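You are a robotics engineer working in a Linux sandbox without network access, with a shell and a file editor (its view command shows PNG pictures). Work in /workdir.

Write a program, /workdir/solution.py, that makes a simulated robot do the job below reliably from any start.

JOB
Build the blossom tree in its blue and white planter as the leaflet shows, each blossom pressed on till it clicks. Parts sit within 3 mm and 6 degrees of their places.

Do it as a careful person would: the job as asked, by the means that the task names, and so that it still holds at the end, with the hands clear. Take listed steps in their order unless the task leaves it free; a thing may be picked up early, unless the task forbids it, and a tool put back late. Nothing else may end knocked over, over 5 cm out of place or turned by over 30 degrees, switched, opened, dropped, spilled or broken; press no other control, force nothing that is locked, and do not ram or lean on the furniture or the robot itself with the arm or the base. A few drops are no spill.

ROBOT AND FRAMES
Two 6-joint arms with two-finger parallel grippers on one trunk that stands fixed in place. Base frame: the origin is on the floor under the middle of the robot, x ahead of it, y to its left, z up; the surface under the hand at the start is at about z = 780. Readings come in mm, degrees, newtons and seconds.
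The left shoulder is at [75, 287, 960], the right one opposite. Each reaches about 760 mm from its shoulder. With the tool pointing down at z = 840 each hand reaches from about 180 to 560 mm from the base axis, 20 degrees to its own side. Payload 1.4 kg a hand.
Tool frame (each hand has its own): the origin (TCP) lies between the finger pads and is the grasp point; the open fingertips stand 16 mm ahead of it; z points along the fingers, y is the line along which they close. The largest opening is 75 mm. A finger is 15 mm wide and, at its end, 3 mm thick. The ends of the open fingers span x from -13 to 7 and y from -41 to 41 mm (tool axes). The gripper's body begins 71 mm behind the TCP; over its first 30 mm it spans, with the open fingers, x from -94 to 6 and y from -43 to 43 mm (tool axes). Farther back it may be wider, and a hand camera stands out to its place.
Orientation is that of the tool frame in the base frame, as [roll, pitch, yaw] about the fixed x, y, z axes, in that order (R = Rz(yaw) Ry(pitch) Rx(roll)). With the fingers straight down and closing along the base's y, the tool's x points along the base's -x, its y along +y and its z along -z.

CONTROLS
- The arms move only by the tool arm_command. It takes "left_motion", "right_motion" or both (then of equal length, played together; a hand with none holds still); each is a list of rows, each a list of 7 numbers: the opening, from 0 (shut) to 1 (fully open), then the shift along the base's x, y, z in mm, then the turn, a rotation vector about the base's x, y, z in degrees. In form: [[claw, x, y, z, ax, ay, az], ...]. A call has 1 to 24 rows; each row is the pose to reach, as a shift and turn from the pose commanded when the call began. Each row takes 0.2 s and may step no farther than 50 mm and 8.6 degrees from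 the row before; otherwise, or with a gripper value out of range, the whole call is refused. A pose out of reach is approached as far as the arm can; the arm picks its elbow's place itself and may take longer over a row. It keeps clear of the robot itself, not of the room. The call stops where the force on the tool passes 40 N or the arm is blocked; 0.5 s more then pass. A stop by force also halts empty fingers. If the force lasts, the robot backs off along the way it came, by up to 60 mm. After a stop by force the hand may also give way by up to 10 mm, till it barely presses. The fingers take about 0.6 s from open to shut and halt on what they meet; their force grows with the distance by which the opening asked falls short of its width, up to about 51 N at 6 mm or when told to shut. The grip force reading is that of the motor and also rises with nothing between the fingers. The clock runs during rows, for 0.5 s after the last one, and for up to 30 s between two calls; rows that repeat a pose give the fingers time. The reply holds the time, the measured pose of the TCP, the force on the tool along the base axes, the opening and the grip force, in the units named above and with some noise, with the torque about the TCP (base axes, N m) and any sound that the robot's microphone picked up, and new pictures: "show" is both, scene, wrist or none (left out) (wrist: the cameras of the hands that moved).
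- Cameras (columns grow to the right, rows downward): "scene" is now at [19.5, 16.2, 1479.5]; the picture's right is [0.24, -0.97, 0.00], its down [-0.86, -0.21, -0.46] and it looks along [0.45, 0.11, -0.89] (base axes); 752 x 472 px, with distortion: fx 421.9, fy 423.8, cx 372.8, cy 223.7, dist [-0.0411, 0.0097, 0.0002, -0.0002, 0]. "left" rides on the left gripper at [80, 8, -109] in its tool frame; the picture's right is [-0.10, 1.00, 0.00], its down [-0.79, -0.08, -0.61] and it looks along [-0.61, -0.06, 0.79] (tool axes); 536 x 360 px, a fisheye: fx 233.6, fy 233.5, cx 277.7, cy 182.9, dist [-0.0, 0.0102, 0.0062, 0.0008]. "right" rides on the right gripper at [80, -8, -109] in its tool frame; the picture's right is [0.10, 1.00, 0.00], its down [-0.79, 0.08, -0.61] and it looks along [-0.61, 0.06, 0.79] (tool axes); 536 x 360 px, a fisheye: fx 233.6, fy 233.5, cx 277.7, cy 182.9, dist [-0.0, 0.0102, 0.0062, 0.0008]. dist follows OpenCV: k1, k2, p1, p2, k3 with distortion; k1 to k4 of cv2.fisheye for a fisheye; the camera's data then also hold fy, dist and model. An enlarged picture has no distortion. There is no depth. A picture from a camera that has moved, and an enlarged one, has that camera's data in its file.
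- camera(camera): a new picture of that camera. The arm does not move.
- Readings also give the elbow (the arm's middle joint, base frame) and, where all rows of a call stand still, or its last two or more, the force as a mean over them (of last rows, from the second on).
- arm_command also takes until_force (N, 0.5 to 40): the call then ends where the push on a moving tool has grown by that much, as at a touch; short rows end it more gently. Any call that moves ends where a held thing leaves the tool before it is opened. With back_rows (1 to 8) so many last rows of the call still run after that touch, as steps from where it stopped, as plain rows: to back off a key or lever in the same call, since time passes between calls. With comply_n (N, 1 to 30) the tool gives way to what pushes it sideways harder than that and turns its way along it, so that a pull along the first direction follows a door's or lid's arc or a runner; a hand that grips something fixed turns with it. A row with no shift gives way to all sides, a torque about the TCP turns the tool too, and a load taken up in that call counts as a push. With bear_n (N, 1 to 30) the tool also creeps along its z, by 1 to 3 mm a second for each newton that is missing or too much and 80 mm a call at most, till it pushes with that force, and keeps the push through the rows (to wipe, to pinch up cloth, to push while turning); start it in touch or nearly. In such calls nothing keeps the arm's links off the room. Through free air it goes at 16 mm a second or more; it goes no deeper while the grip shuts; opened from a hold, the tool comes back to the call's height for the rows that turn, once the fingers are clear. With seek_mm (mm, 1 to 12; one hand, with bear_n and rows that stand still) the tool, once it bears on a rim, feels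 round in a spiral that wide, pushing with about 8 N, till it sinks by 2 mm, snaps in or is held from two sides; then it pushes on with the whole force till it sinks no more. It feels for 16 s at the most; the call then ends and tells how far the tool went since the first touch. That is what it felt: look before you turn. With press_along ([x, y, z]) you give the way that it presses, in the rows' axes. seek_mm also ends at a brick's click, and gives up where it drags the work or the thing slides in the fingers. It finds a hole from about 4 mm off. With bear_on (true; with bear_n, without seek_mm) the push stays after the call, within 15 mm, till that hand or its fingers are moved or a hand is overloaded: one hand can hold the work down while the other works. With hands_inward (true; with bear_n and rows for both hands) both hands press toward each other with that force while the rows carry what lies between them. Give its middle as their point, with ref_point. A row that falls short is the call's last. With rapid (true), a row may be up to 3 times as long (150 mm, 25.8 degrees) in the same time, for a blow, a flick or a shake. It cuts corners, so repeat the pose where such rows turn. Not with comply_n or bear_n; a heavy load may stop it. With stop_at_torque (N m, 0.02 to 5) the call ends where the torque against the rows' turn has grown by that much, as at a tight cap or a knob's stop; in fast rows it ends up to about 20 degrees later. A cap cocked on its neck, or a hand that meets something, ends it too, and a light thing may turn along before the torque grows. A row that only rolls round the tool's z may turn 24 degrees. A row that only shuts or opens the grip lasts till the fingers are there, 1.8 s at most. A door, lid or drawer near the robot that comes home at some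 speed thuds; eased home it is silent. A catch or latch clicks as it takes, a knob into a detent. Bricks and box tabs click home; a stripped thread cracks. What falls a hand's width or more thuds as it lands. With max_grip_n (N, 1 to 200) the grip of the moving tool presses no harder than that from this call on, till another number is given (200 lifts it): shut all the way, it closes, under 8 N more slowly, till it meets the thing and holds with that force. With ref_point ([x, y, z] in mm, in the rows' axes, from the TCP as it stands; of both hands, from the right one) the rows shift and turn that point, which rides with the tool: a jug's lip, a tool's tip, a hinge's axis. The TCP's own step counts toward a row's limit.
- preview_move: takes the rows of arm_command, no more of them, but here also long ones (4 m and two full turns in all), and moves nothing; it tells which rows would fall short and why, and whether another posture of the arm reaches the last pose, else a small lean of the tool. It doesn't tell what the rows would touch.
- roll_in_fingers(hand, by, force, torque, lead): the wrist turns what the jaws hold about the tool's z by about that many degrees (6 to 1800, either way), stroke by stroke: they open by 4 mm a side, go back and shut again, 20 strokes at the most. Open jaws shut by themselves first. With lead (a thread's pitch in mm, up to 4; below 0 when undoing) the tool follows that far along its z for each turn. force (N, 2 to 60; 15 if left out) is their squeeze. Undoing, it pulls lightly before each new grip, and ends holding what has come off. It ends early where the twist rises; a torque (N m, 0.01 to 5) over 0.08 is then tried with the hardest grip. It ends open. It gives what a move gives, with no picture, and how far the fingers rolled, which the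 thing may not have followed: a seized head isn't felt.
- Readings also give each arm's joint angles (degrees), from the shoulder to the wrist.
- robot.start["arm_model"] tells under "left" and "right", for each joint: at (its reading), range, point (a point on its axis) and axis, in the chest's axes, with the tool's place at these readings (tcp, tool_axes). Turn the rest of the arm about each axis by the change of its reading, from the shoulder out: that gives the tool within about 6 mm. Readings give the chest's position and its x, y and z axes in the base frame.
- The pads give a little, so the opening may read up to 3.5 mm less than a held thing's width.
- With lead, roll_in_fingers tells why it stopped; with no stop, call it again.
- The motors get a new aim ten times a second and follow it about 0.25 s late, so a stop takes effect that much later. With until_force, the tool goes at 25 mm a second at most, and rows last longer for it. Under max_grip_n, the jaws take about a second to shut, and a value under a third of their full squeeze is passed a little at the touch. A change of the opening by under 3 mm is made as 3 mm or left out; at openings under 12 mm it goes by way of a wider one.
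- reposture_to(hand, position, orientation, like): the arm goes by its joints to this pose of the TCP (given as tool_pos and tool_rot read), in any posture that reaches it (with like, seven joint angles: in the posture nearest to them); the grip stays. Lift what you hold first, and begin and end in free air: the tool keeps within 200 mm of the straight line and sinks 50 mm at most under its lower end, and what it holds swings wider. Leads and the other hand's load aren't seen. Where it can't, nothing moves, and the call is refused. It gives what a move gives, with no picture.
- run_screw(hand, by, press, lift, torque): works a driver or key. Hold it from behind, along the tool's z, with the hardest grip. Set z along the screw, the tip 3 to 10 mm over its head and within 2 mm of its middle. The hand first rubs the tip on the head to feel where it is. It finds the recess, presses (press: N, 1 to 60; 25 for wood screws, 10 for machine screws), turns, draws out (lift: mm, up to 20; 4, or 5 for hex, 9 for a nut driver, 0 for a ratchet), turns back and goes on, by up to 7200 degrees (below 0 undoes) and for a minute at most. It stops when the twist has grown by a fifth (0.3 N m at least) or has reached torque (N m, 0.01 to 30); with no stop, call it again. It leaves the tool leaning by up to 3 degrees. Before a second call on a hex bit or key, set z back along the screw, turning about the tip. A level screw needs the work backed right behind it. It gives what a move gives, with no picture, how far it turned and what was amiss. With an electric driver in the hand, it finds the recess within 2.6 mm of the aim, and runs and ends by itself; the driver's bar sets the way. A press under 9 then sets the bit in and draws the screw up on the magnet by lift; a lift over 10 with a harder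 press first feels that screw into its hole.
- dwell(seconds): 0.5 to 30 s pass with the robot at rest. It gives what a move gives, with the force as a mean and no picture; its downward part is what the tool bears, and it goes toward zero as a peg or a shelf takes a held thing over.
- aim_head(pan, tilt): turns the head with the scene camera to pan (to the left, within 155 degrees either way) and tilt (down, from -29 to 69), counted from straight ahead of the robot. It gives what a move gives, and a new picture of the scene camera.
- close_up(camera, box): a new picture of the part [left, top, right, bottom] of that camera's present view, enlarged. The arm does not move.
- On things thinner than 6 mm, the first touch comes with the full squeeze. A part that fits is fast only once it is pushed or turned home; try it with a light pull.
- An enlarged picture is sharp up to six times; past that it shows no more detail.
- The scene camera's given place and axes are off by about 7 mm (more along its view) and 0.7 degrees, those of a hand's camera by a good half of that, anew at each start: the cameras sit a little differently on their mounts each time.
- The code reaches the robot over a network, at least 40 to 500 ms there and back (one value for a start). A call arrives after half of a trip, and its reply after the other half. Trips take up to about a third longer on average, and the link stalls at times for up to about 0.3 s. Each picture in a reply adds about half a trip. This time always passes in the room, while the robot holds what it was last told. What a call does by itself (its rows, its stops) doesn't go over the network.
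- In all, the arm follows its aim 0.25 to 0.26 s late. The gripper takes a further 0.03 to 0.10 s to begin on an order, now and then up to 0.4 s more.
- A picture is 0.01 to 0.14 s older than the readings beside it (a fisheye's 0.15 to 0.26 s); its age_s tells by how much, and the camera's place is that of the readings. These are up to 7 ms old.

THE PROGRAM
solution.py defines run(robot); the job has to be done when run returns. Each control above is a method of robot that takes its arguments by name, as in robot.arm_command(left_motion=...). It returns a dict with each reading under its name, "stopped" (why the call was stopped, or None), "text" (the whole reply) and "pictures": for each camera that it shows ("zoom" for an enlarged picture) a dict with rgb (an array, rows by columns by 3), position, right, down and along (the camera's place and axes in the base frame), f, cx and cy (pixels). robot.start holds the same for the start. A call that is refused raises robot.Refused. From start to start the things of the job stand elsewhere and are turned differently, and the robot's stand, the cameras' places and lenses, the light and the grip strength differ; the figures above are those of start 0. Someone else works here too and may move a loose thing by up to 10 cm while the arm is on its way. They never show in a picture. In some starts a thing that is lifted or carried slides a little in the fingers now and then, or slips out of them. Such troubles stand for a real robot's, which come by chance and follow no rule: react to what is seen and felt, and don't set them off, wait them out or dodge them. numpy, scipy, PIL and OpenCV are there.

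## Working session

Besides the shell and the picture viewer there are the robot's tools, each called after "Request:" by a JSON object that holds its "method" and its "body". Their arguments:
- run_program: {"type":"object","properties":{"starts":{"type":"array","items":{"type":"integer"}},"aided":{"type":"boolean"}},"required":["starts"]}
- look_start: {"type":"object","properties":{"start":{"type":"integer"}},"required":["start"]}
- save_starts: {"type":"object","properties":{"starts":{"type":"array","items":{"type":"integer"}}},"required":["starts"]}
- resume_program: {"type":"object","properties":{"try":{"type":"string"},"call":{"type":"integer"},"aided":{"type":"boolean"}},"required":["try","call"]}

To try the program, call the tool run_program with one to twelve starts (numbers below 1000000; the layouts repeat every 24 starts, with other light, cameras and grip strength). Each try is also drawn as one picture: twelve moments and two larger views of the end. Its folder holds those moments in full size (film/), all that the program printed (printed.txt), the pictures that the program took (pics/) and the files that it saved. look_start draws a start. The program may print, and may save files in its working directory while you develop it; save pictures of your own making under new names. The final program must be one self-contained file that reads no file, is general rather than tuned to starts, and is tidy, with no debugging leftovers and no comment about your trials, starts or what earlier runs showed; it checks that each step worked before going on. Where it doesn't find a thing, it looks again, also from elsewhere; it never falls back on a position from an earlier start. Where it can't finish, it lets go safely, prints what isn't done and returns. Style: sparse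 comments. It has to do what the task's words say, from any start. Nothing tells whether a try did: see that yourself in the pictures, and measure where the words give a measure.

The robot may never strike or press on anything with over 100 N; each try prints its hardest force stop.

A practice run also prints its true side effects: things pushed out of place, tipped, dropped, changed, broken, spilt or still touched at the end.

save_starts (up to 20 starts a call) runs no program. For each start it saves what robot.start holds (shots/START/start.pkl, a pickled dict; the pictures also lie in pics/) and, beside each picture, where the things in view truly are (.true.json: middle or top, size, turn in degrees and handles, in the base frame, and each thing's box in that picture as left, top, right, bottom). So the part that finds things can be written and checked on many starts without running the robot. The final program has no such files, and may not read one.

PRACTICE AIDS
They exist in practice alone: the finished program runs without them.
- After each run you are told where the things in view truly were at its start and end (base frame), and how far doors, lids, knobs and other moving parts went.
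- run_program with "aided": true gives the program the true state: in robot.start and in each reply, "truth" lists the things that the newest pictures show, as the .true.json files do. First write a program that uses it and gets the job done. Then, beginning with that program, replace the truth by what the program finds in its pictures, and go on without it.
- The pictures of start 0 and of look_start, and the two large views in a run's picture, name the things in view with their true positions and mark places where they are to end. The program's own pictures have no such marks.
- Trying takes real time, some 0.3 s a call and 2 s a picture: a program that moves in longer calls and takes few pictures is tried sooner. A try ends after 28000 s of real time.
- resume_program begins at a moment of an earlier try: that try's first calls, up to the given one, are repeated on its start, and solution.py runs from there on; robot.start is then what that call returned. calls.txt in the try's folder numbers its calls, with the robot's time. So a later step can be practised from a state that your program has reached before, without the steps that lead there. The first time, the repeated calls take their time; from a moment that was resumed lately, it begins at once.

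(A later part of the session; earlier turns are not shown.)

```bash
cd /workdir/dev; cat src/a_geom.py src/b_parts.py
```

```text
"""Builds the blossom tree: plate, trunk, envelope, two branches and six blossoms.

Every part has a model. Their poses and the errors of the arms and cameras are kept in one belief that is fitted
to the pictures, and each move is planned from that belief. Lengths are in mm, angles in degrees.
"""
import functools

import cv2
import numpy as np
from scipy.spatial import ConvexHull
from scipy.spatial.transform import Rotation

TABLE = 780.0
X, Y, UP = np.eye(3)


# ---------------------------------------------------------------- geometry

def vec(*values):
    return np.array(values, float)


def norm(v):
    return np.linalg.norm(v, axis=-1)


def dot(u, v):
    return (u * v).sum(-1)


def unit(v):
    return v / np.maximum(norm(v), 1e-12)[..., None]


def turn(rotvec):
    rotvec = np.asarray(rotvec, float)
    matrices = Rotation.from_rotvec(np.radians(rotvec).reshape(-1, 3)).as_matrix()
    return matrices.reshape(rotvec.shape + (3,))


def turn_of(R):
    return np.degrees(Rotation.from_matrix(R.reshape(-1, 3, 3)).as_rotvec()).reshape(R.shape[:-1])


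def about(axis, angle):
    return turn(np.asarray(angle, float)[..., None] * axis)


def angle_about(axis, u, v):
    return np.degrees(np.arctan2(dot(axis, np.cross(u, v)), dot(u, v) - dot(u, axis) * dot(v, axis)))


def rotate(R, v):
    return (R @ v[..., None])[..., 0]


def frame(R=np.eye(3), p=(0, 0, 0)):
    p = np.asarray(p, float)
    T = np.zeros(np.broadcast_shapes(R.shape[:-2], p.shape[:-1]) + (4, 4))
    T[..., :3, :3], T[..., :3, 3], T[..., 3, 3] = R, p, 1
    return T


def shift(x, y, z):
    return frame(p=(x, y, z))


def spin(angle):
    return frame(about(UP, angle))


def inv(T):
    back = np.swapaxes(T[..., :3, :3], -1, -2)
    return frame(back, -rotate(back, T[..., :3, 3]))


def apply(T, points):
    return np.asarray(points, float) @ np.swapaxes(T[..., :3, :3], -1, -2) + (T[..., None, :3, 3] if T.ndim > 2 else T[:3, 3])


def moved(T, by):
    return frame(T[..., :3, :3], T[..., :3, 3] + by)


def gap(A, B):
    """The shift and the turn, in base axes, that take pose B to pose A."""
    turned = turn_of(A[..., :3, :3] @ np.swapaxes(B[..., :3, :3], -1, -2))
    return np.concatenate([A[..., :3, 3] - B[..., :3, 3], turned], -1)


def yaw_of(T):
    return np.degrees(np.arctan2(T[..., 1, 0], T[..., 0, 0]))


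def tilt_of(T):
    return np.degrees(np.arccos(np.clip(T[..., 2, 2], -1, 1)))


def wrap(angle):
    return (angle + 180) % 360 - 180


def ramp(x, low, high):
    return np.clip((x - low) / (high - low), 0, 1)


def square_to(axis):
    return unit(np.cross(axis, Y if abs(axis[1]) < 0.95 else X))


def box(low, high):
    return np.array([[x, y, z] for x in (low[0], high[0]) for y in (low[1], high[1])
                     for z in (low[2], high[2])], float)


def ring(centre, radius, axis=UP, sides=12):
    return centre + radius * about(axis, np.arange(sides) * 360 / sides) @ square_to(axis)


def lathe(x, y, profile, sides=12):
    return np.vstack([ring(vec(x, y, z), r, sides=sides) for z, r in profile])


def egg(radii):
    levels = np.radians([-75, -45, -20, 0, 20, 45, 75])
    return lathe(0, 0, zip(np.sin(levels), np.cos(levels)), 14) * radii


def limb(*nodes):
    """Convex pieces of a tube through nodes (x, y, z, radius)."""
    nodes = np.asarray(nodes, float)
    along = unit(np.diff(nodes[:, :3], axis=0))
    axes = unit(np.vstack([along[:1], along[1:] + along[:-1], along[-1:]]))
    rings = [ring(node[:3], node[3], axis) for node, axis in zip(nodes, axes)]
    return [np.vstack(pair) for pair in zip(rings, rings[1:])]


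class Shape:
    """A union of convex pieces, given as lists by colour; plain pieces hide and block but are not looked for."""

    def __init__(self, grain=5.0, accuracy=0.2, **pieces):
        self.accuracy = accuracy
        self.colours = np.array([colour for colour, group in pieces.items() for _ in group])
        pieces = [piece for group in pieces.values() for piece in group]
        self.points = np.vstack(pieces)
        self.first = np.cumsum([0] + [len(p) for p in pieces])
        self.low, self.high = self.points.min(0), self.points.max(0)
        self.middle, self.radius = (self.low + self.high) / 2, norm(self.high - self.low) / 2
        self.centres = np.array([(p.min(0) + p.max(0)) / 2 for p in pieces])
        self.radii = np.array([norm(p - c).max() for p, c in zip(pieces, self.centres)])
        hulls = [ConvexHull(p) for p in pieces]
        faces = [np.unique(hull.equations.round(5), axis=0) for hull in hulls]
        most = max(map(len, faces))
        self.planes = np.array([f[np.arange(most) % len(f)] for f in faces])
        skin = [self.points]
        for hull, radius in zip(hulls, self.radii):
            n = int(2 * radius / grain) + 1
            mix = np.array([(i, j, n - i - j) for i in range(n + 1) for j in range(n + 1 - i)]) / n
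            skin.append((mix @ hull.points[hull.simplices]).reshape(-1, 3))
        skin = np.vstack(skin)
        skin = skin[np.argsort(-norm(skin - self.middle))]
        self.skin = skin[np.unique(np.floor(skin / grain), axis=0, return_index=True)[1]]

    def hits(self, origin, directions):
        """Distance along each ray to each piece (inf where it misses)."""
        to = self.centres - origin
        ahead = directions @ to.T
        ray, piece = np.nonzero(dot(to, to) - ahead ** 2 < self.radii ** 2)
        planes = self.planes[piece]
        slope = np.einsum('ijk,ik->ij', planes[..., :3], directions[ray])
        t = -(planes[..., :3] @ origin + planes[..., 3]) / np.where(np.abs(slope) < 1e-9, 1e-9, slope)
        enter = np.where(slope < 0, t, -np.inf).max(1)
        leave = np.where(slope >= 0, t, np.inf).min(1)
        out = np.full(ahead.shape, np.inf)
        met = (enter < leave) & (enter > 0)
        out[ray[met], piece[met]] = enter[met]
        return out

    def distance(self, points, far):
        """The least distance from the points to the shape, at most far and negative inside."""
        points = points[((points > self.low - far) & (points < self.high + far)).all(1)]
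        for centre, radius, planes in zip(self.centres, self.radii, self.planes):
            near = points[norm(points - centre) < radius + max(far, 0)]
            if len(near):
                far = min(far, (near @ planes[:, :3].T + planes[:, 3]).max(1).min())
        return far


# ---------------------------------------------------------------- models of the parts and of the gripper

def twig_ends(pins):
    return [lathe(x, y, [(z - 7.1, 3.0), (z - 3.0, 5.2), (z, 5.2)]) for x, y, z in pins]


def pin_pieces(pins):
    return [lathe(x, y, [(z, 2.0), (z + 5.2, 2.0), (z + 6.7, 1.6), (z + 7.7, 0.7)]) for x, y, z in pins]


def socket_piece(x, y, z):
    return np.vstack([box((-7.6, -7.6, -16.6), (7.6, 7.6, 0)), box((-5, -5, -23.7), (5, 5, -16.6))]) + (x, y, z)


def branch_shape(main, twig, pins):
    stub = lathe(0, 0, [(0, 7.6), (16.5, 6.9)])
    return Shape(brown=[stub] + limb(*main) + limb(*twig) + twig_ends(pins), gold=pin_pieces(pins),
                 plain=[box((-4, -4, -BRANCH_PEG), (4, 4, 0))])


def finger_shape(side):
    sections = [(16, -1.9, 3.4, 0.2, 2.1, 0.5, 0.4, 1, 1), (13, -6.1, 7, 0, 3.6, 1.1, 1.4, 1.9, 2),
                (0, -18.3, 6.3, 0.1, 6, 3, 1.4, 3.4, 4.6), (-18, -35.1, 6.1, 1.3, 11.6, 3.7, 1.9, 4.1, 8.6),
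                (-40, -58.4, 5.1, 2.4, 21.8, 5.8, 1.7, 8, 18.2), (-62, -61, 6.1, 3.2, 29.1, 5, 3.1, 20, 23.6)]
    rings = [np.array([[x0, y0, z], [x1, y0, z], [x0 + c0, y1, z], [x1 - c1, y1, z], [x0, y0 + e0, z], [x1, y0 + e1, z]])
             for z, x0, x1, y0, y1, c0, c1, e0, e1 in sections]
    pieces = [np.vstack(pair) * (1, side, 1) for pair in zip(rings, rings[1:])]
    return Shape(5.0, 0.6, black=pieces[:-1], plain=[pieces[-1], box((-96, 4, -66), (-55, 35, -41)) * (1, side, 1)])


SOIL, RIM, MOSS = 46.0, 52.0, 8.0
TRUNK_PEG, BRANCH_PEG, PIN = 28.0, 15.5, 7.7
RACK_TOP, BOARD_TOP = 38.0, 8.0
HOLE, SLOT, STONE = vec(-25, 0, 0), vec(42, -27, 0), vec(14.8, 9.4, 0)
SOCKETS = [vec(-46, 0, 55.5), vec(64, 0, 83.8)]
TRUNK_PINS = [vec(-18, 0, 122.2), vec(28, 0, 140.2)]
LONG_PINS = [vec(-72, 0, 36), vec(-26, -20, 48)]
SHORT_PINS = [vec(48.2, 3.8, 34), vec(8.2, -32.2, 33.8)]
STEM = [(0.7, 0, 10, 12.6), (-2.9, 0, 28.2, 11.5), (7.4, 0, 53.7, 9.7), (20, 0, 80.6, 7.7), (19.1, 0, 108, 5.9),
        (28.2, 0, 134.7, 3.9)]
LONG_LIMB = [(3.8, 0, 11.4, 6.1), (-22.1, 0, 24.1, 5.2), (-48.9, 3.8, 22.3, 4.3), (-72.1, -0.3, 30.2, 3.5)]
SHORT_LIMB = [(-4.1, -0.5, 11.5, 6.3), (24.6, 4, 21.2, 4.7), (48.3, 3.8, 28.1, 3.5)]

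PLANTER = Shape(
    8.0,
    blue=[box((*low, RIM - 4.8), (*high, RIM)) for low, high in (
        ((-77, -52), (77, -42.6)), ((-77, 42.6), (77, 52)), ((-77, -52), (-67.3, 52)), ((67.3, -52), (77, 52)))],
    plain=[box((-75, -50, 0), (75, 50, SOIL - 1))])
PLATE = Shape(
    8.0,
    green=[box((*low, 0), (*high, MOSS)) for low, high in (
        ((-66, -41), (-33.5, 41)), ((-16.5, -22.8), (66, 41)), ((-66, 8.5), (66, 41)), ((-66, -41), (26.3, -8.5)),
        ((-66, -41), (66, -31.2)), ((57.7, -41), (66, 41)), ((-66, -22.8), (66, -8.5)))],
    grey=[lathe(*STONE[:2], [(MOSS, 12.5), (20, 13.2), (31, 12.6), (37, 10), (41, 4)])])
TRUNK = Shape(
    brown=[lathe(0, 0, [(0, 18.1), (13.3, 13.1)])] + limb(*STEM)
    + limb((21.6, 0, 93.5, 5.1), (-3.9, 0, 103.3, 3.8), (-18, 0, 116.5, 3))
    + limb((-4.8, 0, 22.2, 7.9), (-27.1, 0, 26.4, 6.7), (-46.1, 0, 33.1, 5.5))
    + limb((8.9, 0, 52, 6.9), (37.1, 0, 54.4, 6.3), (64.5, 0, 61.3, 5.5))
    + [socket_piece(*at) for at in SOCKETS] + twig_ends(TRUNK_PINS),
    gold=pin_pieces(TRUNK_PINS), plain=[box((-7, -7, -TRUNK_PEG), (7, 7, 0))])
ENVELOPE = Shape(red=[box((-14, -2.5, 0), (14, 2.5, 56))])
LONG = branch_shape(LONG_LIMB, [(-21.8, 1.4, 23.2, 5.3), (-24.2, -12, 31, 3.5), (-26, -20.1, 42.3, 3)], LONG_PINS)
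SHORT = branch_shape(SHORT_LIMB, [(2.5, 0.1, 13.4, 4.4), (6.2, -17.9, 18.7, 3.8), (8.3, -32.3, 27.7, 3)], SHORT_PINS)
BLOSSOM = Shape(
    4.0,
    yellow=list(apply(spin(72 * np.arange(5)) @ frame(about(Y, -7.7), (9.25, 0, 15.5)), egg((7.37, 6.95, 3.84)))),
    orange=[egg((4.05, 4.05, 3.2)) + (0, 0, 17.6)], green=[lathe(0, 0, [(0, 5.64), (14, 7.37)])])
RACK = Shape(50.0, plain=[box((-130, -100, 0), (130, 100, 8)), box((-52, 33, 0), (127, 77, RACK_TOP)),
                          box((-57, -67, 0), (62, -23, RACK_TOP)), box((80, 41, 0), (120, 69, 48))])
STAND = Shape(100.0, white=[np.vstack([box((-210, -97, 0), (210, -92, 3)), box((-210, 42, 262), (210, 47, 265))])],
              plain=[np.vstack([box((-210, -92, 0), (210, 97, 1)), box((-210, 45, 260), (210, 97, 262))])])

FINGERS = [finger_shape(1), finger_shape(-1)]
PALM = Shape(12.0, plain=[box((-94, -46, -90), (7, 46, -61)), lathe(-44, 0, [(-200, 30), (-88, 30)]),
                          box((-94, -20, -114), (-60, 20, -85)), box((70, -21, -131), (98, 21, -101))]
             + limb((-20, 0, -120, 10), (80, 0, -117, 12)))
```

```bash
cd /workdir/dev; cat src/c_vision.py src/d_arm.py
```

```text
# ---------------------------------------------------------------- pictures

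class Body:
    """Something posed relative to a parent. With a slot in the belief, that pose is uncertain."""

    def __init__(self, local=np.eye(4), parent=None, shape=None, name=''):
        self.local, self.parent, self.shape, self.name = local, parent, shape, name
        self.slot = None

    @property
    def pose(self):
        return self.local if self.parent is None else self.parent.pose @ self.local

    @property
    def middle(self):
        return apply(self.pose, self.shape.middle)

    @property
    def root(self):
        """The lowest part of the stack that this one is built on."""
        return self if self.parent is None or self.parent.shape is None else self.parent.root

    def twists(self, point):
        """Shift of the point (mm) and turn (radians), in base axes, for each error term."""
        pose = self.pose
        axes = np.radians(pose[:3, :3].T)
        return np.block([[pose[:3, :3], np.cross(axes, point - pose[:3, 3]).T], [np.zeros((3, 3)), axes.T]])

    def correct(self, error):
        self.local = self.local @ frame(turn(error[3:]), error[:3])


def camera_pose(picture):
    axes = np.array([picture['right'], picture['down'], picture['along']], float).T
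    return frame(turn(turn_of(axes)), picture['position'])


class View(Body):
    """A picture that rides on a camera; its axes are right, down and along."""

    def __init__(self, picture, camera, camera_as_read):
        super().__init__(inv(camera_as_read) @ camera_pose(picture), camera)
        self.rgb = np.asarray(picture['rgb'], np.float32)
        self.f = vec(picture['f'], picture.get('fy', picture['f']))
        self.centre = vec(picture['cx'], picture['cy'])
        self.fisheye = picture.get('model') == 'fisheye'
        self.dist = picture.get('dist')
        self.size = vec(self.rgb.shape[1], self.rgb.shape[0])

    def stretch(self, xy):
        k, r2 = self.dist, np.minimum(dot(xy, xy), 3)[..., None]
        if self.fisheye:
            return 1 + r2 * (k[0] + r2 * (k[1] + r2 * (k[2] + r2 * k[3])))
        return 1 if k is None else 1 + r2 * (k[0] + r2 * (k[1] + r2 * k[4]))

    def pixels(self, local):
        if self.fisheye:
            xy = unit(local[..., :2]) * np.arctan2(norm(local[..., :2]), local[..., 2])[..., None]
        else:
            xy = local[..., :2] / np.maximum(local[..., 2:], 1.0)
        return xy * self.stretch(xy) * self.f + self.centre

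    def project(self, points):
        return self.pixels(apply(inv(self.pose), points))

    def slopes(self, points):
        """Change of each point's pixel for a mm along each base axis."""
        points = np.asarray(points)[..., None, :]
        return (self.project(points + 0.1 * np.eye(3)) - self.project(points)) * 10

    def scale(self, point):
        """Pixels per mm at the point."""
        return self.f[0] / norm(point - self.pose[:3, 3])

    def rays(self, uv):
        seen = xy = (np.asarray(uv, float) - self.centre) / self.f
        for _ in range(0 if self.dist is None else 6):
            xy = seen / self.stretch(xy)
        r = norm(xy)[..., None]
        local = np.concatenate([unit(xy) * np.sin(r), np.cos(r)] if self.fisheye else [xy, np.ones_like(r)], -1)
        return unit(local) @ self.pose[:3, :3].T

    def on_level(self, uv, z):
        rays, eye = self.rays(uv), self.pose[:3, 3]
        return eye + rays * (z - eye[2]) / np.minimum(rays[..., 2:], -1e-3)

    def inside(self, uv, margin=0):
        return ((uv >= margin) & (uv <= self.size - 1 - margin)).all(-1)

    def sample(self, uv):
        uv = uv.astype(np.float32)
        return cv2.remap(self.rgb, uv[..., 0], uv[..., 1], cv2.INTER_LINEAR, borderMode=cv2.BORDER_REPLICATE)

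    def hidden(self, points, scene, slack=1.5):
        eye = self.pose[:3, 3]
        out = ~self.inside(self.project(points), 2)
        for other in scene:
            back = inv(other.pose)
            t = other.shape.hits(apply(back, eye), unit(points - eye) @ back[:3, :3].T)
            out |= t.min(1) < norm(points - eye) - slack
        return out


def likeness(rgb, colour):
    """How much each pixel looks like the colour, from 0 to 1."""
    r, g, b = (rgb[..., i] + 3 for i in range(3))
    rg, gb = (r - g) / (r + g), (g - b) / (g + b)
    if colour == 'blue':
        return ramp((b - r) / (b + r), 0.08, 0.22) * ramp(-gb, 0.03, 0.10)
    if colour == 'green':
        return ramp(-rg, 0.04, 0.13) * ramp(gb, 0.10, 0.22)
    if colour == 'red':
        return ramp(rg, 0.28, 0.42)
    if colour == 'yellow':
        return ramp(gb, 0.42, 0.58) * ramp(rg, -0.03, 0.02) * ramp(rg, 0.34, 0.26)
    if colour == 'orange':
        return ramp(rg, 0.22, 0.32) * ramp(gb, 0.2, 0.35)
    if colour == 'gold':
        return ramp(gb, 0.30, 0.48) * ramp(rg, -0.03, 0.03)
    if colour == 'brown':
        return ramp(rg - gb, -0.09, -0.02) * ramp(rg, 0.04, 0.09) * ramp(rg, 0.36, 0.28) * ramp(g, 125, 90)
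    if colour == 'black':
        return ramp(g, 125, 85) * ramp(np.abs(rg), 0.17, 0.11) * ramp(np.abs(gb), 0.24, 0.16)
    if colour == 'white':
        return ramp(b, 50, 150) * ramp(np.abs(rg), 0.13, 0.08) * ramp(np.abs(gb), 0.18, 0.11)
    return ramp(np.abs(rg), 0.11, 0.06) * ramp(np.abs(gb), 0.19, 0.12)


def outline(view, thing, scene, spacing=6):
    """The thing's visible colour borders: points in its frame, pixels, outward normals and colours."""
    shape = thing.shape
    local = apply(inv(view.pose) @ thing.pose, shape.points)
    flat = view.pixels(local)
    found = [np.zeros((0, 4))]
    for i, colour in enumerate(shape.colours):
        span = slice(shape.first[i], shape.first[i + 1])
        if colour == 'plain' or local[span, 2].min() < 15:
            continue
        a = cv2.convexHull((local[span, :2] / local[span, 2:]).astype(np.float32), returnPoints=False)[:, 0] + span.start
        b = np.roll(a, -1)
        ends = np.r_[0, np.cumsum(norm(flat[b] - flat[a]))]
        at = np.arange(spacing / 2, ends[-1], max(spacing, ends[-1] / 150))
        side = np.searchsorted(ends, at) - 1
        found.append(np.c_[a[side], b[side], (at - ends[side]) / np.diff(ends)[side], np.full(len(at), i)])
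    found = np.vstack(found)
    a, b, piece = found[:, [0, 1, 3]].T.astype(int)
    part = found[:, 2:3]
    point = local[a] * (1 - part) + local[b] * part
    uv = view.pixels(point)
    normal = unit(view.pixels(point + 0.1 * unit(local[b] - local[a])) - uv) @ np.array([[0, -1], [1, 0]])
    colours = shape.colours[piece]
    keep = np.nonzero(view.inside(uv, 4))[0]
    rays, eye = view.rays(uv + 1.5 * normal), view.pose[:3, 3]
    for other in [thing] + [o for o in scene if o is not thing]:
        back = inv(other.pose)
        t = other.shape.hits(apply(back, eye), rays[keep] @ back[:3, :3].T)
        alike = (colours[keep][:, None] == other.shape.colours) | (other is thing and 'black' in colours)
        keep = keep[~((t < norm(point[keep])[:, None] - 1.5) | (alike & np.isfinite(t))).any(1)]
    own = shape.points[a] * (1 - part) + shape.points[b] * part
    return own[keep], uv[keep], normal[keep], colours[keep]


class Edges:
    """Candidate picture edges across the outline of one thing in one view, within reach (mm) of it."""

    def __init__(self, view, thing, scene, reach):
        self.view, self.thing = view, thing
        self.scale = view.scale(thing.middle)
        self.points, self.uv, self.normal, colours = outline(view, thing, scene, np.clip(2 * self.scale, 3, 6))
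        self.count = len(self.uv)
        if not self.count:
            return
        reach = int(np.clip(reach * self.scale, 3, 30))
        t = np.arange(-reach - 4, reach + 5)
        line = self.uv[:, None] + t[:, None] * self.normal[:, None]
        side = self.normal[:, None, ::-1] * [1.5, -1.5]
        rgb = (view.sample(line - side) + view.sample(line) + view.sample(line + side)) / 3
        like = np.zeros(rgb.shape[:2], np.float32)
        for colour in set(colours):
            like[colours == colour] = likeness(rgb[colours == colour], colour)
        step = norm(rgb[:, 2:] - rgb[:, :-2])
        before, here, after = step[:, 2:-4], step[:, 3:-3], step[:, 4:-2]
        inner = (like[:, :-8] + like[:, 1:-7] + like[:, 2:-6]) / 3
        outer = (like[:, 6:-2] + like[:, 7:-1] + like[:, 8:]) / 3
        peak = (here >= before) & (here > after)
        self.score = peak * ramp(here, 4, 30) ** 0.5 * np.clip(inner - outer + 0.25 * inner * ramp(here, 25, 70), 0, 1)
        self.offset = t[4:-4] + np.clip((after - before) / np.maximum(2 * (2 * here - before - after), 1e-6), -0.5, 0.5)

    def match(self, width):
        """Pixels from each outline point to its best edge within about width (mm), and that edge's weight."""
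        now = dot(self.view.project(apply(self.thing.pose, self.points)) - self.uv, self.normal)
        miss = self.offset - now[:, None]
        weight = self.score / (1 + (miss / max(1.0, width * self.scale)) ** 2) ** 2
        best = weight.argmax(1)[:, None]
        return np.take_along_axis(miss, best, 1)[:, 0], np.take_along_axis(weight, best, 1)[:, 0]

    def support(self):
        """The share of the outline that the picture bears out."""
        return float(np.mean(self.match(0.7)[1] > 0.15))

    def evidence(self, width):
        """Information matrix and vector for the thing's twist about its middle, capped by the model's accuracy."""
        miss, weight = self.match(width)
        points = apply(self.thing.pose, self.points)
        slope = rotate(self.view.slopes(points), self.normal)
        rows = np.c_[slope, np.cross(points - self.thing.middle, slope)]
        weighted = rows.T * weight / max(0.6, width * self.scale / 2) ** 2
        floor = np.diag(np.repeat([1, 1 / self.thing.shape.radius], 3) * self.thing.shape.accuracy) ** 2
        cap = np.linalg.inv(np.eye(6) + weighted @ rows @ floor)
        return cap @ weighted @ rows, cap @ weighted @ miss


def find_shift(view, things, scene, reach, maps=None):
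    """The picture shift, up to reach pixels, that best lays the things' outlines on their colours, and its score."""
    step = max(1, int(round(min(reach / 24, 1.2 * view.scale(things[0].middle)))))
    n = int(reach / step) + 1
    maps = {} if maps is None else maps
    total, count = np.zeros((2 * n + 1, 2 * n + 1), np.float32), 0
    for thing in things:
        _, uv, normal, colours = outline(view, thing, scene, max(3, 3 * step))
        for colour in set(colours):
            if (colour, step, n) not in maps:
                small = cv2.resize(view.rgb, None, fx=1 / step, fy=1 / step, interpolation=cv2.INTER_AREA)
                like = cv2.GaussianBlur(likeness(small, colour), (0, 0), 1.0)
                maps[colour, step, n] = cv2.copyMakeBorder(like, *[n + 4] * 4, cv2.BORDER_REPLICATE)
            for sign in (1, -1):
                at = (uv[colours == colour] + 0.5) / step - 0.5 - sign * 1.5 * normal[colours == colour]
                for u, v in np.round(at).astype(int) + 4:
                    total += sign * maps[colour, step, n][v:v + 2 * n + 1, u:u + 2 * n + 1]
        count += len(uv)
    v, u = np.mgrid[-n:n + 1, -n:n + 1]
    total = total / max(count, 10) * (1 - 0.15 * (u ** 2 + v ** 2) / n ** 2)
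    best = np.unravel_index(total.argmax(), total.shape)
    return vec(u[best], v[best]) * step, float(total[best])


# ---------------------------------------------------------------- arm geometry

JOINTS = [0, 1, 3, 4, 5, 6]


class Arm:
    """Kinematics of one arm. Postures and poses may come in stacks."""

    def __init__(self, start, side):
        model = start['arm_model'][side]
        chest = frame(np.array(start['chest axes'], float).T, start['chest position'])
        self.at = np.array(model['at'])[JOINTS]
        self.low, self.high = np.array(model['range'])[JOINTS].T
        self.points = apply(chest, np.array(model['point'])[JOINTS])
        self.axes = unit(np.array(model['axis'])[JOINTS] @ chest[:3, :3].T)
        self.home = frame(turn(turn_of(chest[:3, :3] @ np.array(model['tool_axes']).T)), apply(chest, model['tcp']))

    def links(self, q):
        """How each link has moved from the model's posture."""
        R = about(self.axes, q - self.at)
        T = frame(R, self.points - rotate(R, self.points))
        for i in range(1, 6):
            T[..., i, :, :] = T[..., i - 1, :, :] @ T[..., i, :, :]
        return T

    def tool(self, q):
        return self.links(q)[..., 5, :, :] @ self.home

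    def pivots(self, q):
        T = self.links(q)
        return rotate(T[..., :3, :3], self.points) + T[..., :3, 3]

    def twists(self, q, point):
        """Shift of the point (mm) and turn (radians) for a degree of each joint."""
        axes = np.radians(rotate(self.links(q)[:, :3, :3], self.axes))
        return np.vstack([np.cross(axes, point - self.pivots(q)).T, axes.T])

    def solve(self, pose):
        """The elbow-up posture for a tool pose; nan where it is too far."""
        p, a = self.points, self.axes
        side = a[1]
        wrist = p[5] + a[5] * dot(p[4] - p[5], a[5])
        motion = pose @ inv(self.home)
        target = rotate(motion[..., :3, :3], wrist) + motion[..., :3, 3] - p[0]
        swing = angle_about(a[0], wrist - p[0], target)
        back = about(a[0], -swing)
        R = back @ motion[..., :3, :3]
        pointing = R @ a[5]
        lean = np.degrees(np.arcsin(np.clip(pointing @ side, -1, 1)) - np.arcsin(a[5] @ side))
        lean = lean * np.sign(np.cross(a[4], a[5]) @ side)
        pitch = angle_about(side, about(a[4], lean) @ a[5], pointing)
        roll = angle_about(a[5], side, about(a[4], -lean) @ about(side, -pitch) @ R @ side)
        reach = rotate(back, target) + p[0] - about(side, pitch) @ (wrist - p[3]) - p[1]
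        upper, fore = p[2] - p[1], p[3] - p[2]
        cosine = (norm(reach) ** 2 - upper @ upper - fore @ fore) / (2 * norm(upper) * norm(fore))
        elbow = np.degrees(np.arccos(np.clip(cosine, -1, 1))) - angle_about(side, upper, fore)
        shoulder = angle_about(side, upper + about(side, elbow) @ fore, reach)
        q = wrap(self.at + np.stack([swing, shoulder, elbow, pitch - shoulder - elbow, lean, roll], -1))
        return np.where(np.abs(cosine)[..., None] < 1, q, np.nan)

    def room(self, q):
        """Degrees left to the nearest joint limit; the elbow counts as at its limit when nearly straight."""
        low = np.maximum(self.low, [-180, -180, 30, -180, 15, -180])
        high = np.minimum(self.high, [180, 180, 180, 180, 165, 180])
        return np.nan_to_num(np.minimum(q - low, high - q), nan=-99).min(-1)
```

```bash
cd /workdir/dev; cat src/e_belief.py src/f_rig.py
```

```text
# ---------------------------------------------------------------- the belief

class Tool(Body):
    """A hand's true tool frame: the read posture plus each joint's fixed offset and its changing slack."""

    SLACK = 0.35

    def __init__(self, arm):
        super().__init__()
        self.arm, self.read, self.errors = arm, arm.at, np.zeros(12)

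    @property
    def offset(self):
        return self.errors[:6] + self.errors[6:]

    def twists(self, point):
        return np.tile(self.arm.twists(self.read + self.offset, point), 2)

    def correct(self, error):
        self.errors = self.errors + error
        self.local = self.arm.tool(self.read + self.offset)


class Belief:
    """A Kalman filter over the poses of bodies. Spreads are in mm and degrees."""

    def __init__(self):
        self.bodies, self.cov = [], np.zeros((0, 0))

    def add(self, body, spread, axes=np.eye(3)):
        """Takes the body in, or forgets what was known of it."""
        if body.slot is None:
            body.slot = slice(len(self.cov), len(self.cov) + len(spread))
            self.cov = np.pad(self.cov, (0, len(spread)))
            self.bodies.append(body)
        self.cov[body.slot] = self.cov[:, body.slot] = 0
        self.loosen(body, spread, axes)
        return body

    def loosen(self, body, spread, axes=np.eye(3)):
        noise = np.diag(np.asarray(spread, float))
        if not isinstance(body, Tool):
            noise = np.kron(np.eye(2), body.pose[:3, :3].T @ axes) @ noise
        self.cov[body.slot, body.slot] += noise @ noise.T

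    def drive(self, tool, posture):
        """Moves a tool to a new reading; a joint's slack is forgotten as that joint travels."""
        travel = np.abs(posture - tool.read)
        keep = np.r_[np.ones(6), np.exp(-travel / 25 - 0.12 * ramp(travel, 0.05, 1.0))]
        self.cov[tool.slot] *= keep[:, None]
        self.cov[:, tool.slot] *= keep
        self.loosen(tool, tool.SLACK * np.sqrt(1 - keep ** 2))
        tool.read = posture
        tool.correct(tool.errors * (keep - 1))

    def sensitivity(self, body, point):
        out = np.zeros((6, len(self.cov)))
        while body is not None:
            if body.slot is not None:
                out[:, body.slot] = body.twists(point)
            body = body.parent
        return out

    def between(self, body, other, point):
        return self.sensitivity(body, point) - self.sensitivity(other, point)

    def doubt(self, body, other, point):
        """Covariance of the point on the body as seen from the other body."""
        rows = self.between(body, other, point)[:3]
        return rows @ self.cov @ rows.T

    def attach(self, body, parent):
        """Lets the body ride on another parent from now on."""
        pose, change = body.pose, np.eye(len(self.cov))
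        change[body.slot] = np.linalg.solve(body.twists(pose[:3, 3]), self.between(body, parent, pose[:3, 3]))
        self.cov = change @ self.cov @ change.T
        body.parent, body.local = parent, pose if parent is None else inv(parent.pose) @ pose

    def correct(self, error):
        for body in self.bodies:
            body.correct(error[body.slot])

    def observe(self, rows, miss, spread):
        gain = self.cov @ rows.T @ np.linalg.inv(rows @ self.cov @ rows.T + np.diag(np.square(spread)))
        self.cov = self.cov - gain @ rows @ self.cov
        self.correct(gain @ miss)

    def assume(self, body, other, pose, spread):
        """Takes as known that the body has about this pose in the other's frame, within spreads along its axes."""
        base = np.eye(4) if other is None else other.pose
        local = np.kron(np.diag([1, np.degrees(1)]), base[:3, :3].T)
        rows = local @ self.between(body, other, body.pose[:3, 3])
        self.observe(rows, gap(pose, inv(base) @ body.pose), spread)

    def save(self):
        return self.cov.copy(), [dict(vars(body)) for body in self.bodies]

    def restore(self, saved):
        self.cov = saved[0].copy()
        for body, state in zip(self.bodies, saved[1]):
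            vars(body).update(state)

    def align(self, view, group, scene):
        """Brings a doubtful group of things near its place in the picture."""
        point = np.mean([thing.middle for thing in group], 0)
        rows = view.slopes(point).T @ self.between(group[0], view, point)[:3]
        doubt, scale = np.sqrt(np.linalg.eigvalsh(rows @ self.cov @ rows.T)[-1]), view.scale(point)
        if doubt > 1.2 * scale:
            miss, score = find_shift(view, group, scene, min(3.5 * doubt, 45 * scale))
            if score > 0.2:
                self.observe(rows, miss, [max(1.5 * scale, 1.5)] * 2)

    def refine(self, pairs, scene):
        total, cov = np.zeros(len(self.cov)), self.cov
        for reach, width in ((6, 3), (3.5, 1.5), (2, 0.7), (1.5, 0.4)):
            edges = [e for e in (Edges(view, thing, scene, reach) for view, thing in pairs) if e.count >= 8]
            for _ in range(3):
                matrix, vector = np.zeros_like(cov), np.zeros_like(total)
                for e in edges:
                    rows = self.between(e.thing, e.view, e.thing.middle)
                    a, b = e.evidence(width)
                    matrix += rows.T @ a @ rows
                    vector += rows.T @ b
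                cov = np.linalg.solve(np.eye(len(cov)) + self.cov @ matrix, self.cov)
                step = cov @ (vector + matrix @ total) - total
                self.correct(step)
                total += step
        self.cov = (cov + cov.T) / 2
        return {(e.view, e.thing): e.support() for e in edges}

    def fit(self, views, things, scene):
        """Fits the belief to the pictures. Gives each visible thing's best support; poor fits change nothing."""
        pairs = [(view, thing) for view in views for thing in things if len(outline(view, thing, scene)[0]) >= 6]
        saved, result = self.save(), {thing: 0.0 for _, thing in pairs}
        while pairs:
            for view, root in dict.fromkeys((view, thing.root) for view, thing in pairs):
                self.align(view, [t for v, t in pairs if v is view and t.root is root], scene)
            support = self.refine(pairs, scene)
            pairs = [pair for pair in support if support[pair] >= POOR]
            if len(pairs) == len(support):
                for view, thing in pairs:
                    result[thing] = max(result[thing], support[view, thing])
                break
            self.restore(saved)
        return result


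# ---------------------------------------------------------------- hands, cameras and plain moves

OPEN = 75.0
POOR = 0.4
LAG = vec(0.45, 1.3, 0.8, 1.1, 0.65, 0.6)
RUN_UP = vec(0.7, 1.4, 1.5, 1.8, 1.8, 1.5)
STIFFNESS = vec(80, 80, 80, 10, 10, 10)
PARK = vec(-20, -20, 100, 50, 90, 0)


class Trouble(Exception):
    """A step did not work."""


def paced(start, end, rows):
    """Evenly eased steps from start (left out) to end."""
    part = (1 - np.cos(np.pi * np.arange(1, rows + 1) / rows)) / 2
    return start + part[:, None] * (end - start)


class Camera(Body):
    """A camera on its mount; lens is its whole picture, for aiming enlargements."""

    def __init__(self, name, picture, parent, mount_as_read):
        super().__init__(inv(mount_as_read) @ camera_pose(picture), parent, name=name)
        self.nominal, self.mount_as_read = self.local, mount_as_read
        self.lens = self.view(picture)

    def view(self, picture):
        return View(picture, self, self.mount_as_read @ self.nominal)


class Hand:
    def __init__(self, start, side, belief):
        self.side, self.belief, self.arm = side, belief, Arm(start, side)
        self.tool = belief.add(Tool(self.arm), [1.5] * 6 + [Tool.SLACK] * 6)
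        self.fingers = [Body(parent=self.tool, shape=shape, name='finger') for shape in FINGERS]
        self.palm = Body(parent=self.tool, shape=PALM)
        self.limbs = [Body(shape=Shape(30.0, plain=limb((*a, 48), (*b, 48))))
                      for a, b in zip(self.arm.points[1:4], self.arm.points[2:5])]
        self.held = self.camera = None
        self.read(start)
        self.camera = Camera(side, start['pictures'][side], self.tool, self.arm.tool(self.q))
        belief.add(self.camera, [3, 3, 3, 0.3, 0.3, 0.3])
        self.aim, self.opening = self.q, self.width
        self.sense, self.bias, self.lag = np.zeros(6), np.zeros(6), LAG.copy()
        self.lesson, self.trust = (self.q, self.sense), np.zeros(6)

    def read(self, reply):
        """Takes in the readings; the finer tool position sharpens the rounded joint angles."""
        q = np.array(reply[self.side + '_joint angles'])[JOINTS]
        place = self.arm.tool(q)[:3, 3]
        rows = self.arm.twists(q, place)[:3]
        self.q = q + rows.T @ np.linalg.solve(rows @ rows.T + 1.5 * np.eye(3), reply[self.side + '_tool_pos'] - place)
        self.width = reply[self.side + '_gripper_width']
        self.force = np.array(reply[self.side + '_wrist_force'])
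        self.belief.drive(self.tool, self.q)
        for finger, sign in zip(self.fingers, (1, -1)):
            finger.local = shift(0, sign * self.width / 2, 0)
        for body, link in zip(self.limbs, self.arm.links(self.q)[1:]):
            body.local = link
        if self.camera:
            self.camera.mount_as_read = self.arm.tool(self.q)

    @property
    def pose(self):
        return self.tool.pose

    @property
    def bodies(self):
        return self.fingers + [self.palm] + self.limbs

    def posture(self, pose):
        """The readings at which the tool truly has this pose."""
        return self.arm.solve(pose) - self.tool.offset

    def reached(self, q):
        return self.arm.tool(q + self.tool.offset)

    def learn(self, path):
        """Corrects the joints' leads by how far they ended from the end of a free move."""
        ran = ((path[-1] - path) * self.sense).max(0) > 0.5 * RUN_UP
        miss = np.clip(self.q - path[-1], -1.5, 1.5) * ran
        self.trust *= np.exp(-np.abs(self.q - self.lesson[0]).max() / 12) * (self.sense == self.lesson[1])
        self.bias = self.bias - 0.7 * miss / (1 + self.trust)
        self.lag = np.clip(self.lag - 0.15 * miss * self.sense / (1 + self.trust), 0.5 * LAG, 1.6 * LAG)
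        self.lesson, self.trust = (self.q, self.sense), np.minimum(self.trust + 0.7 * ran, 1.5)


class Rig:
    """The robot, the belief and the known things around."""

    def __init__(self, robot):
        self.robot, self.belief, self.things, self.heard = robot, Belief(), [], ''
        start = robot.start
        self.hands = [Hand(start, side, self.belief) for side in ('left', 'right')]
        neck = camera_pose(start['pictures']['scene'])
        self.head = Camera('scene', start['pictures']['scene'], Body(neck), neck)
        self.belief.add(self.head, [6, 6, 8, 0.6, 0.6, 0.6])

    @property
    def scene(self):
        return self.things + [body for hand in self.hands for body in hand.bodies]

    def call(self, name, **arguments):
        reply = getattr(self.robot, name)(**arguments)
        if 'left_tool_pos' in reply:
            for hand in self.hands:
                hand.read(reply)
        return reply

    def aim_head(self, pan, tilt):
        picture = self.call('aim_head', pan=pan, tilt=tilt)['pictures']['scene']
        self.head.parent.local = self.head.mount_as_read = camera_pose(picture)
        self.belief.loosen(self.head, [0.5, 0.5, 0.5, 0.1, 0.1, 0.1])
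        self.head.lens = self.head.view(picture)
        return self.head.lens

    def glance(self, camera):
        return camera.view(self.call('camera', camera=camera.name)['pictures'][camera.name])

    def zoom(self, camera, point, radius):
        """An enlarged picture of a ball around the point, or None where that is out of view."""
        lens = camera.lens
        uv = lens.project(point)
        if not lens.inside(uv, 5):
            return None
        half = np.clip(lens.f[1] * np.arctan(radius / norm(point - lens.pose[:3, 3])), lens.size[1] / 12, 165)
        half = half * (np.ones(2) if lens.fisheye else lens.size / lens.size[1])
        uv = np.clip(uv, half, lens.size - half)
        reply = self.call('close_up', camera=camera.name, box=np.r_[uv - half, uv + half].round(1).tolist())
        return camera.view(reply['pictures']['zoom'])

    def look(self, cameras, point, radius, things):
        views = [view for view in (self.zoom(camera, point, radius) for camera in cameras) if view]
        return self.belief.fit(views, things, self.scene)

    def play(self, hand, aims, **options):
        """Sends the arm's aim through these postures, in steps that a row allows."""
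        path = [hand.aim]
        for aim in aims:
            step = gap(hand.arm.tool(aim), hand.arm.tool(path[-1]))
            count = int(max(norm(step[:3]) / 42, norm(step[3:]) / 7.5)) + 1
            path.extend(np.linspace(path[-1], aim, count + 1)[1:])
        for first in range(1, len(path), 24):
            part = np.array(path[first:first + 24])
            rows = np.c_[np.full(len(part), hand.opening / OPEN), gap(hand.arm.tool(part), hand.arm.tool(hand.aim))]
            reply = self.call('arm_command', **{hand.side + '_motion': rows.round(4).tolist()}, **options)
            hand.aim = part[-1]
            self.heard += str(reply.get('heard', ''))
            if reply['stopped']:
                hand.aim, hand.sense = hand.q, np.zeros(6)
                raise Trouble(f'the {hand.side} arm stopped: {reply["stopped"]}')

    def anchor(self, hand):
        """Sets the arm's aim anew, in free air."""
        pose = hand.arm.tool(hand.q)
        self.call('reposture_to', hand=hand.side, position=pose[:3, 3].tolist(), like=np.insert(hand.q, 2, 0).tolist(),
                  orientation=Rotation.from_matrix(pose[:3, :3]).as_euler('xyz', degrees=True).tolist())
        hand.aim, hand.sense = hand.arm.solve(pose), np.zeros(6)

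    def follow(self, hand, path, free=True):
        """Moves through postures; each joint's aim leads by the lag that its friction causes."""
        if not np.isfinite(path).all():
            raise Trouble(f'the {hand.side} arm cannot reach that far')
        aims, whole = [], np.vstack([hand.q, path])
        for q, step in zip(path, np.diff(whole, axis=0)):
            hand.sense = np.where(np.abs(step) > 0.01, np.sign(step), hand.sense)
            aims.append(q + hand.lag * hand.sense * (np.abs(whole - whole[0]).max(0) > 0.05) + hand.bias)
        self.play(hand, aims + [aims[-1], aims[-1], path[-1] + hand.bias])
        if free:
            hand.learn(whole)

    def swing(self, hand, *postures, pace=35):
        """Moves by the joints through the postures, at about pace mm a row."""
        path = [hand.q]
        for q in postures:
            step = gap(hand.arm.tool(q), hand.arm.tool(path[-1]))
            length = max(norm(step[:3]), 6 * norm(step[3:]), 5 * np.abs(q - path[-1]).max())
            path.extend(paced(path[-1], q, int(1.3 * length / pace) + 3))
        self.follow(hand, np.array(path[1:]))

    def slide(self, hand, pose, pace=12, free=True):
        """Moves the tool along a straight line."""
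        start, step = hand.pose, gap(pose, hand.pose)
        steps = paced(0, step, int(1.3 * max(norm(step[:3]), 6 * norm(step[3:])) / pace) + 3)
        self.follow(hand, hand.posture(frame(turn(steps[:, 3:]) @ start[:3, :3], start[:3, 3] + steps[:, :3])), free)

    def approach(self, hand, pose, point, away):
        """Comes to the pose from about the point's shift away, so that every joint ends a steady run, as it can be repeated."""
        goal = hand.posture(pose)
        if not np.isfinite(goal).all():
            raise Trouble(f'the {hand.side} arm cannot reach that far')
        runs = np.stack(np.meshgrid(*[[-1.7, -1, 1, 1.7]] * 6), -1).reshape(-1, 6) * RUN_UP
        shifts = runs @ hand.arm.twists(goal, point)[:3].T
        along = shifts @ unit(away)
        cost = 3 * norm(shifts - along[:, None] * unit(away)) + np.abs(along - norm(away)) + norm(runs)
        run = runs[np.argmin(cost + 30 * (runs[:, 1] > 0) + 2 * (runs * hand.sense > 0).sum(1))]
        back = paced(hand.q, goal + run, int(np.abs((goal + run - hand.q) / RUN_UP).max() / 1.5) + 3)
        self.follow(hand, np.vstack([back, back[-1:], np.linspace(goal + run, goal, 8)[1:]]))

    def push(self, hand, point, force):
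        """Pushes with the force at the point, from where the arm stands."""
        rows = hand.arm.twists(hand.q, point)[:3] / np.radians(1) / 1000
        lead = np.degrees(rows.T @ force / STIFFNESS)
        hand.sense = np.sign(lead)
        self.play(hand, hand.q + hand.bias + vec(0.4, 0.7, 1, 1, 1)[:, None] * (lead + 0.7 * hand.lag * np.clip(lead, -1, 1)))

    def relax(self, hand):
        self.play(hand, [hand.q + hand.bias] * 2)

    def jaws(self, hand, opening, **options):
        hand.opening = float(np.clip(opening, 0, OPEN))
        self.play(hand, [hand.aim] * 3, **options)
```

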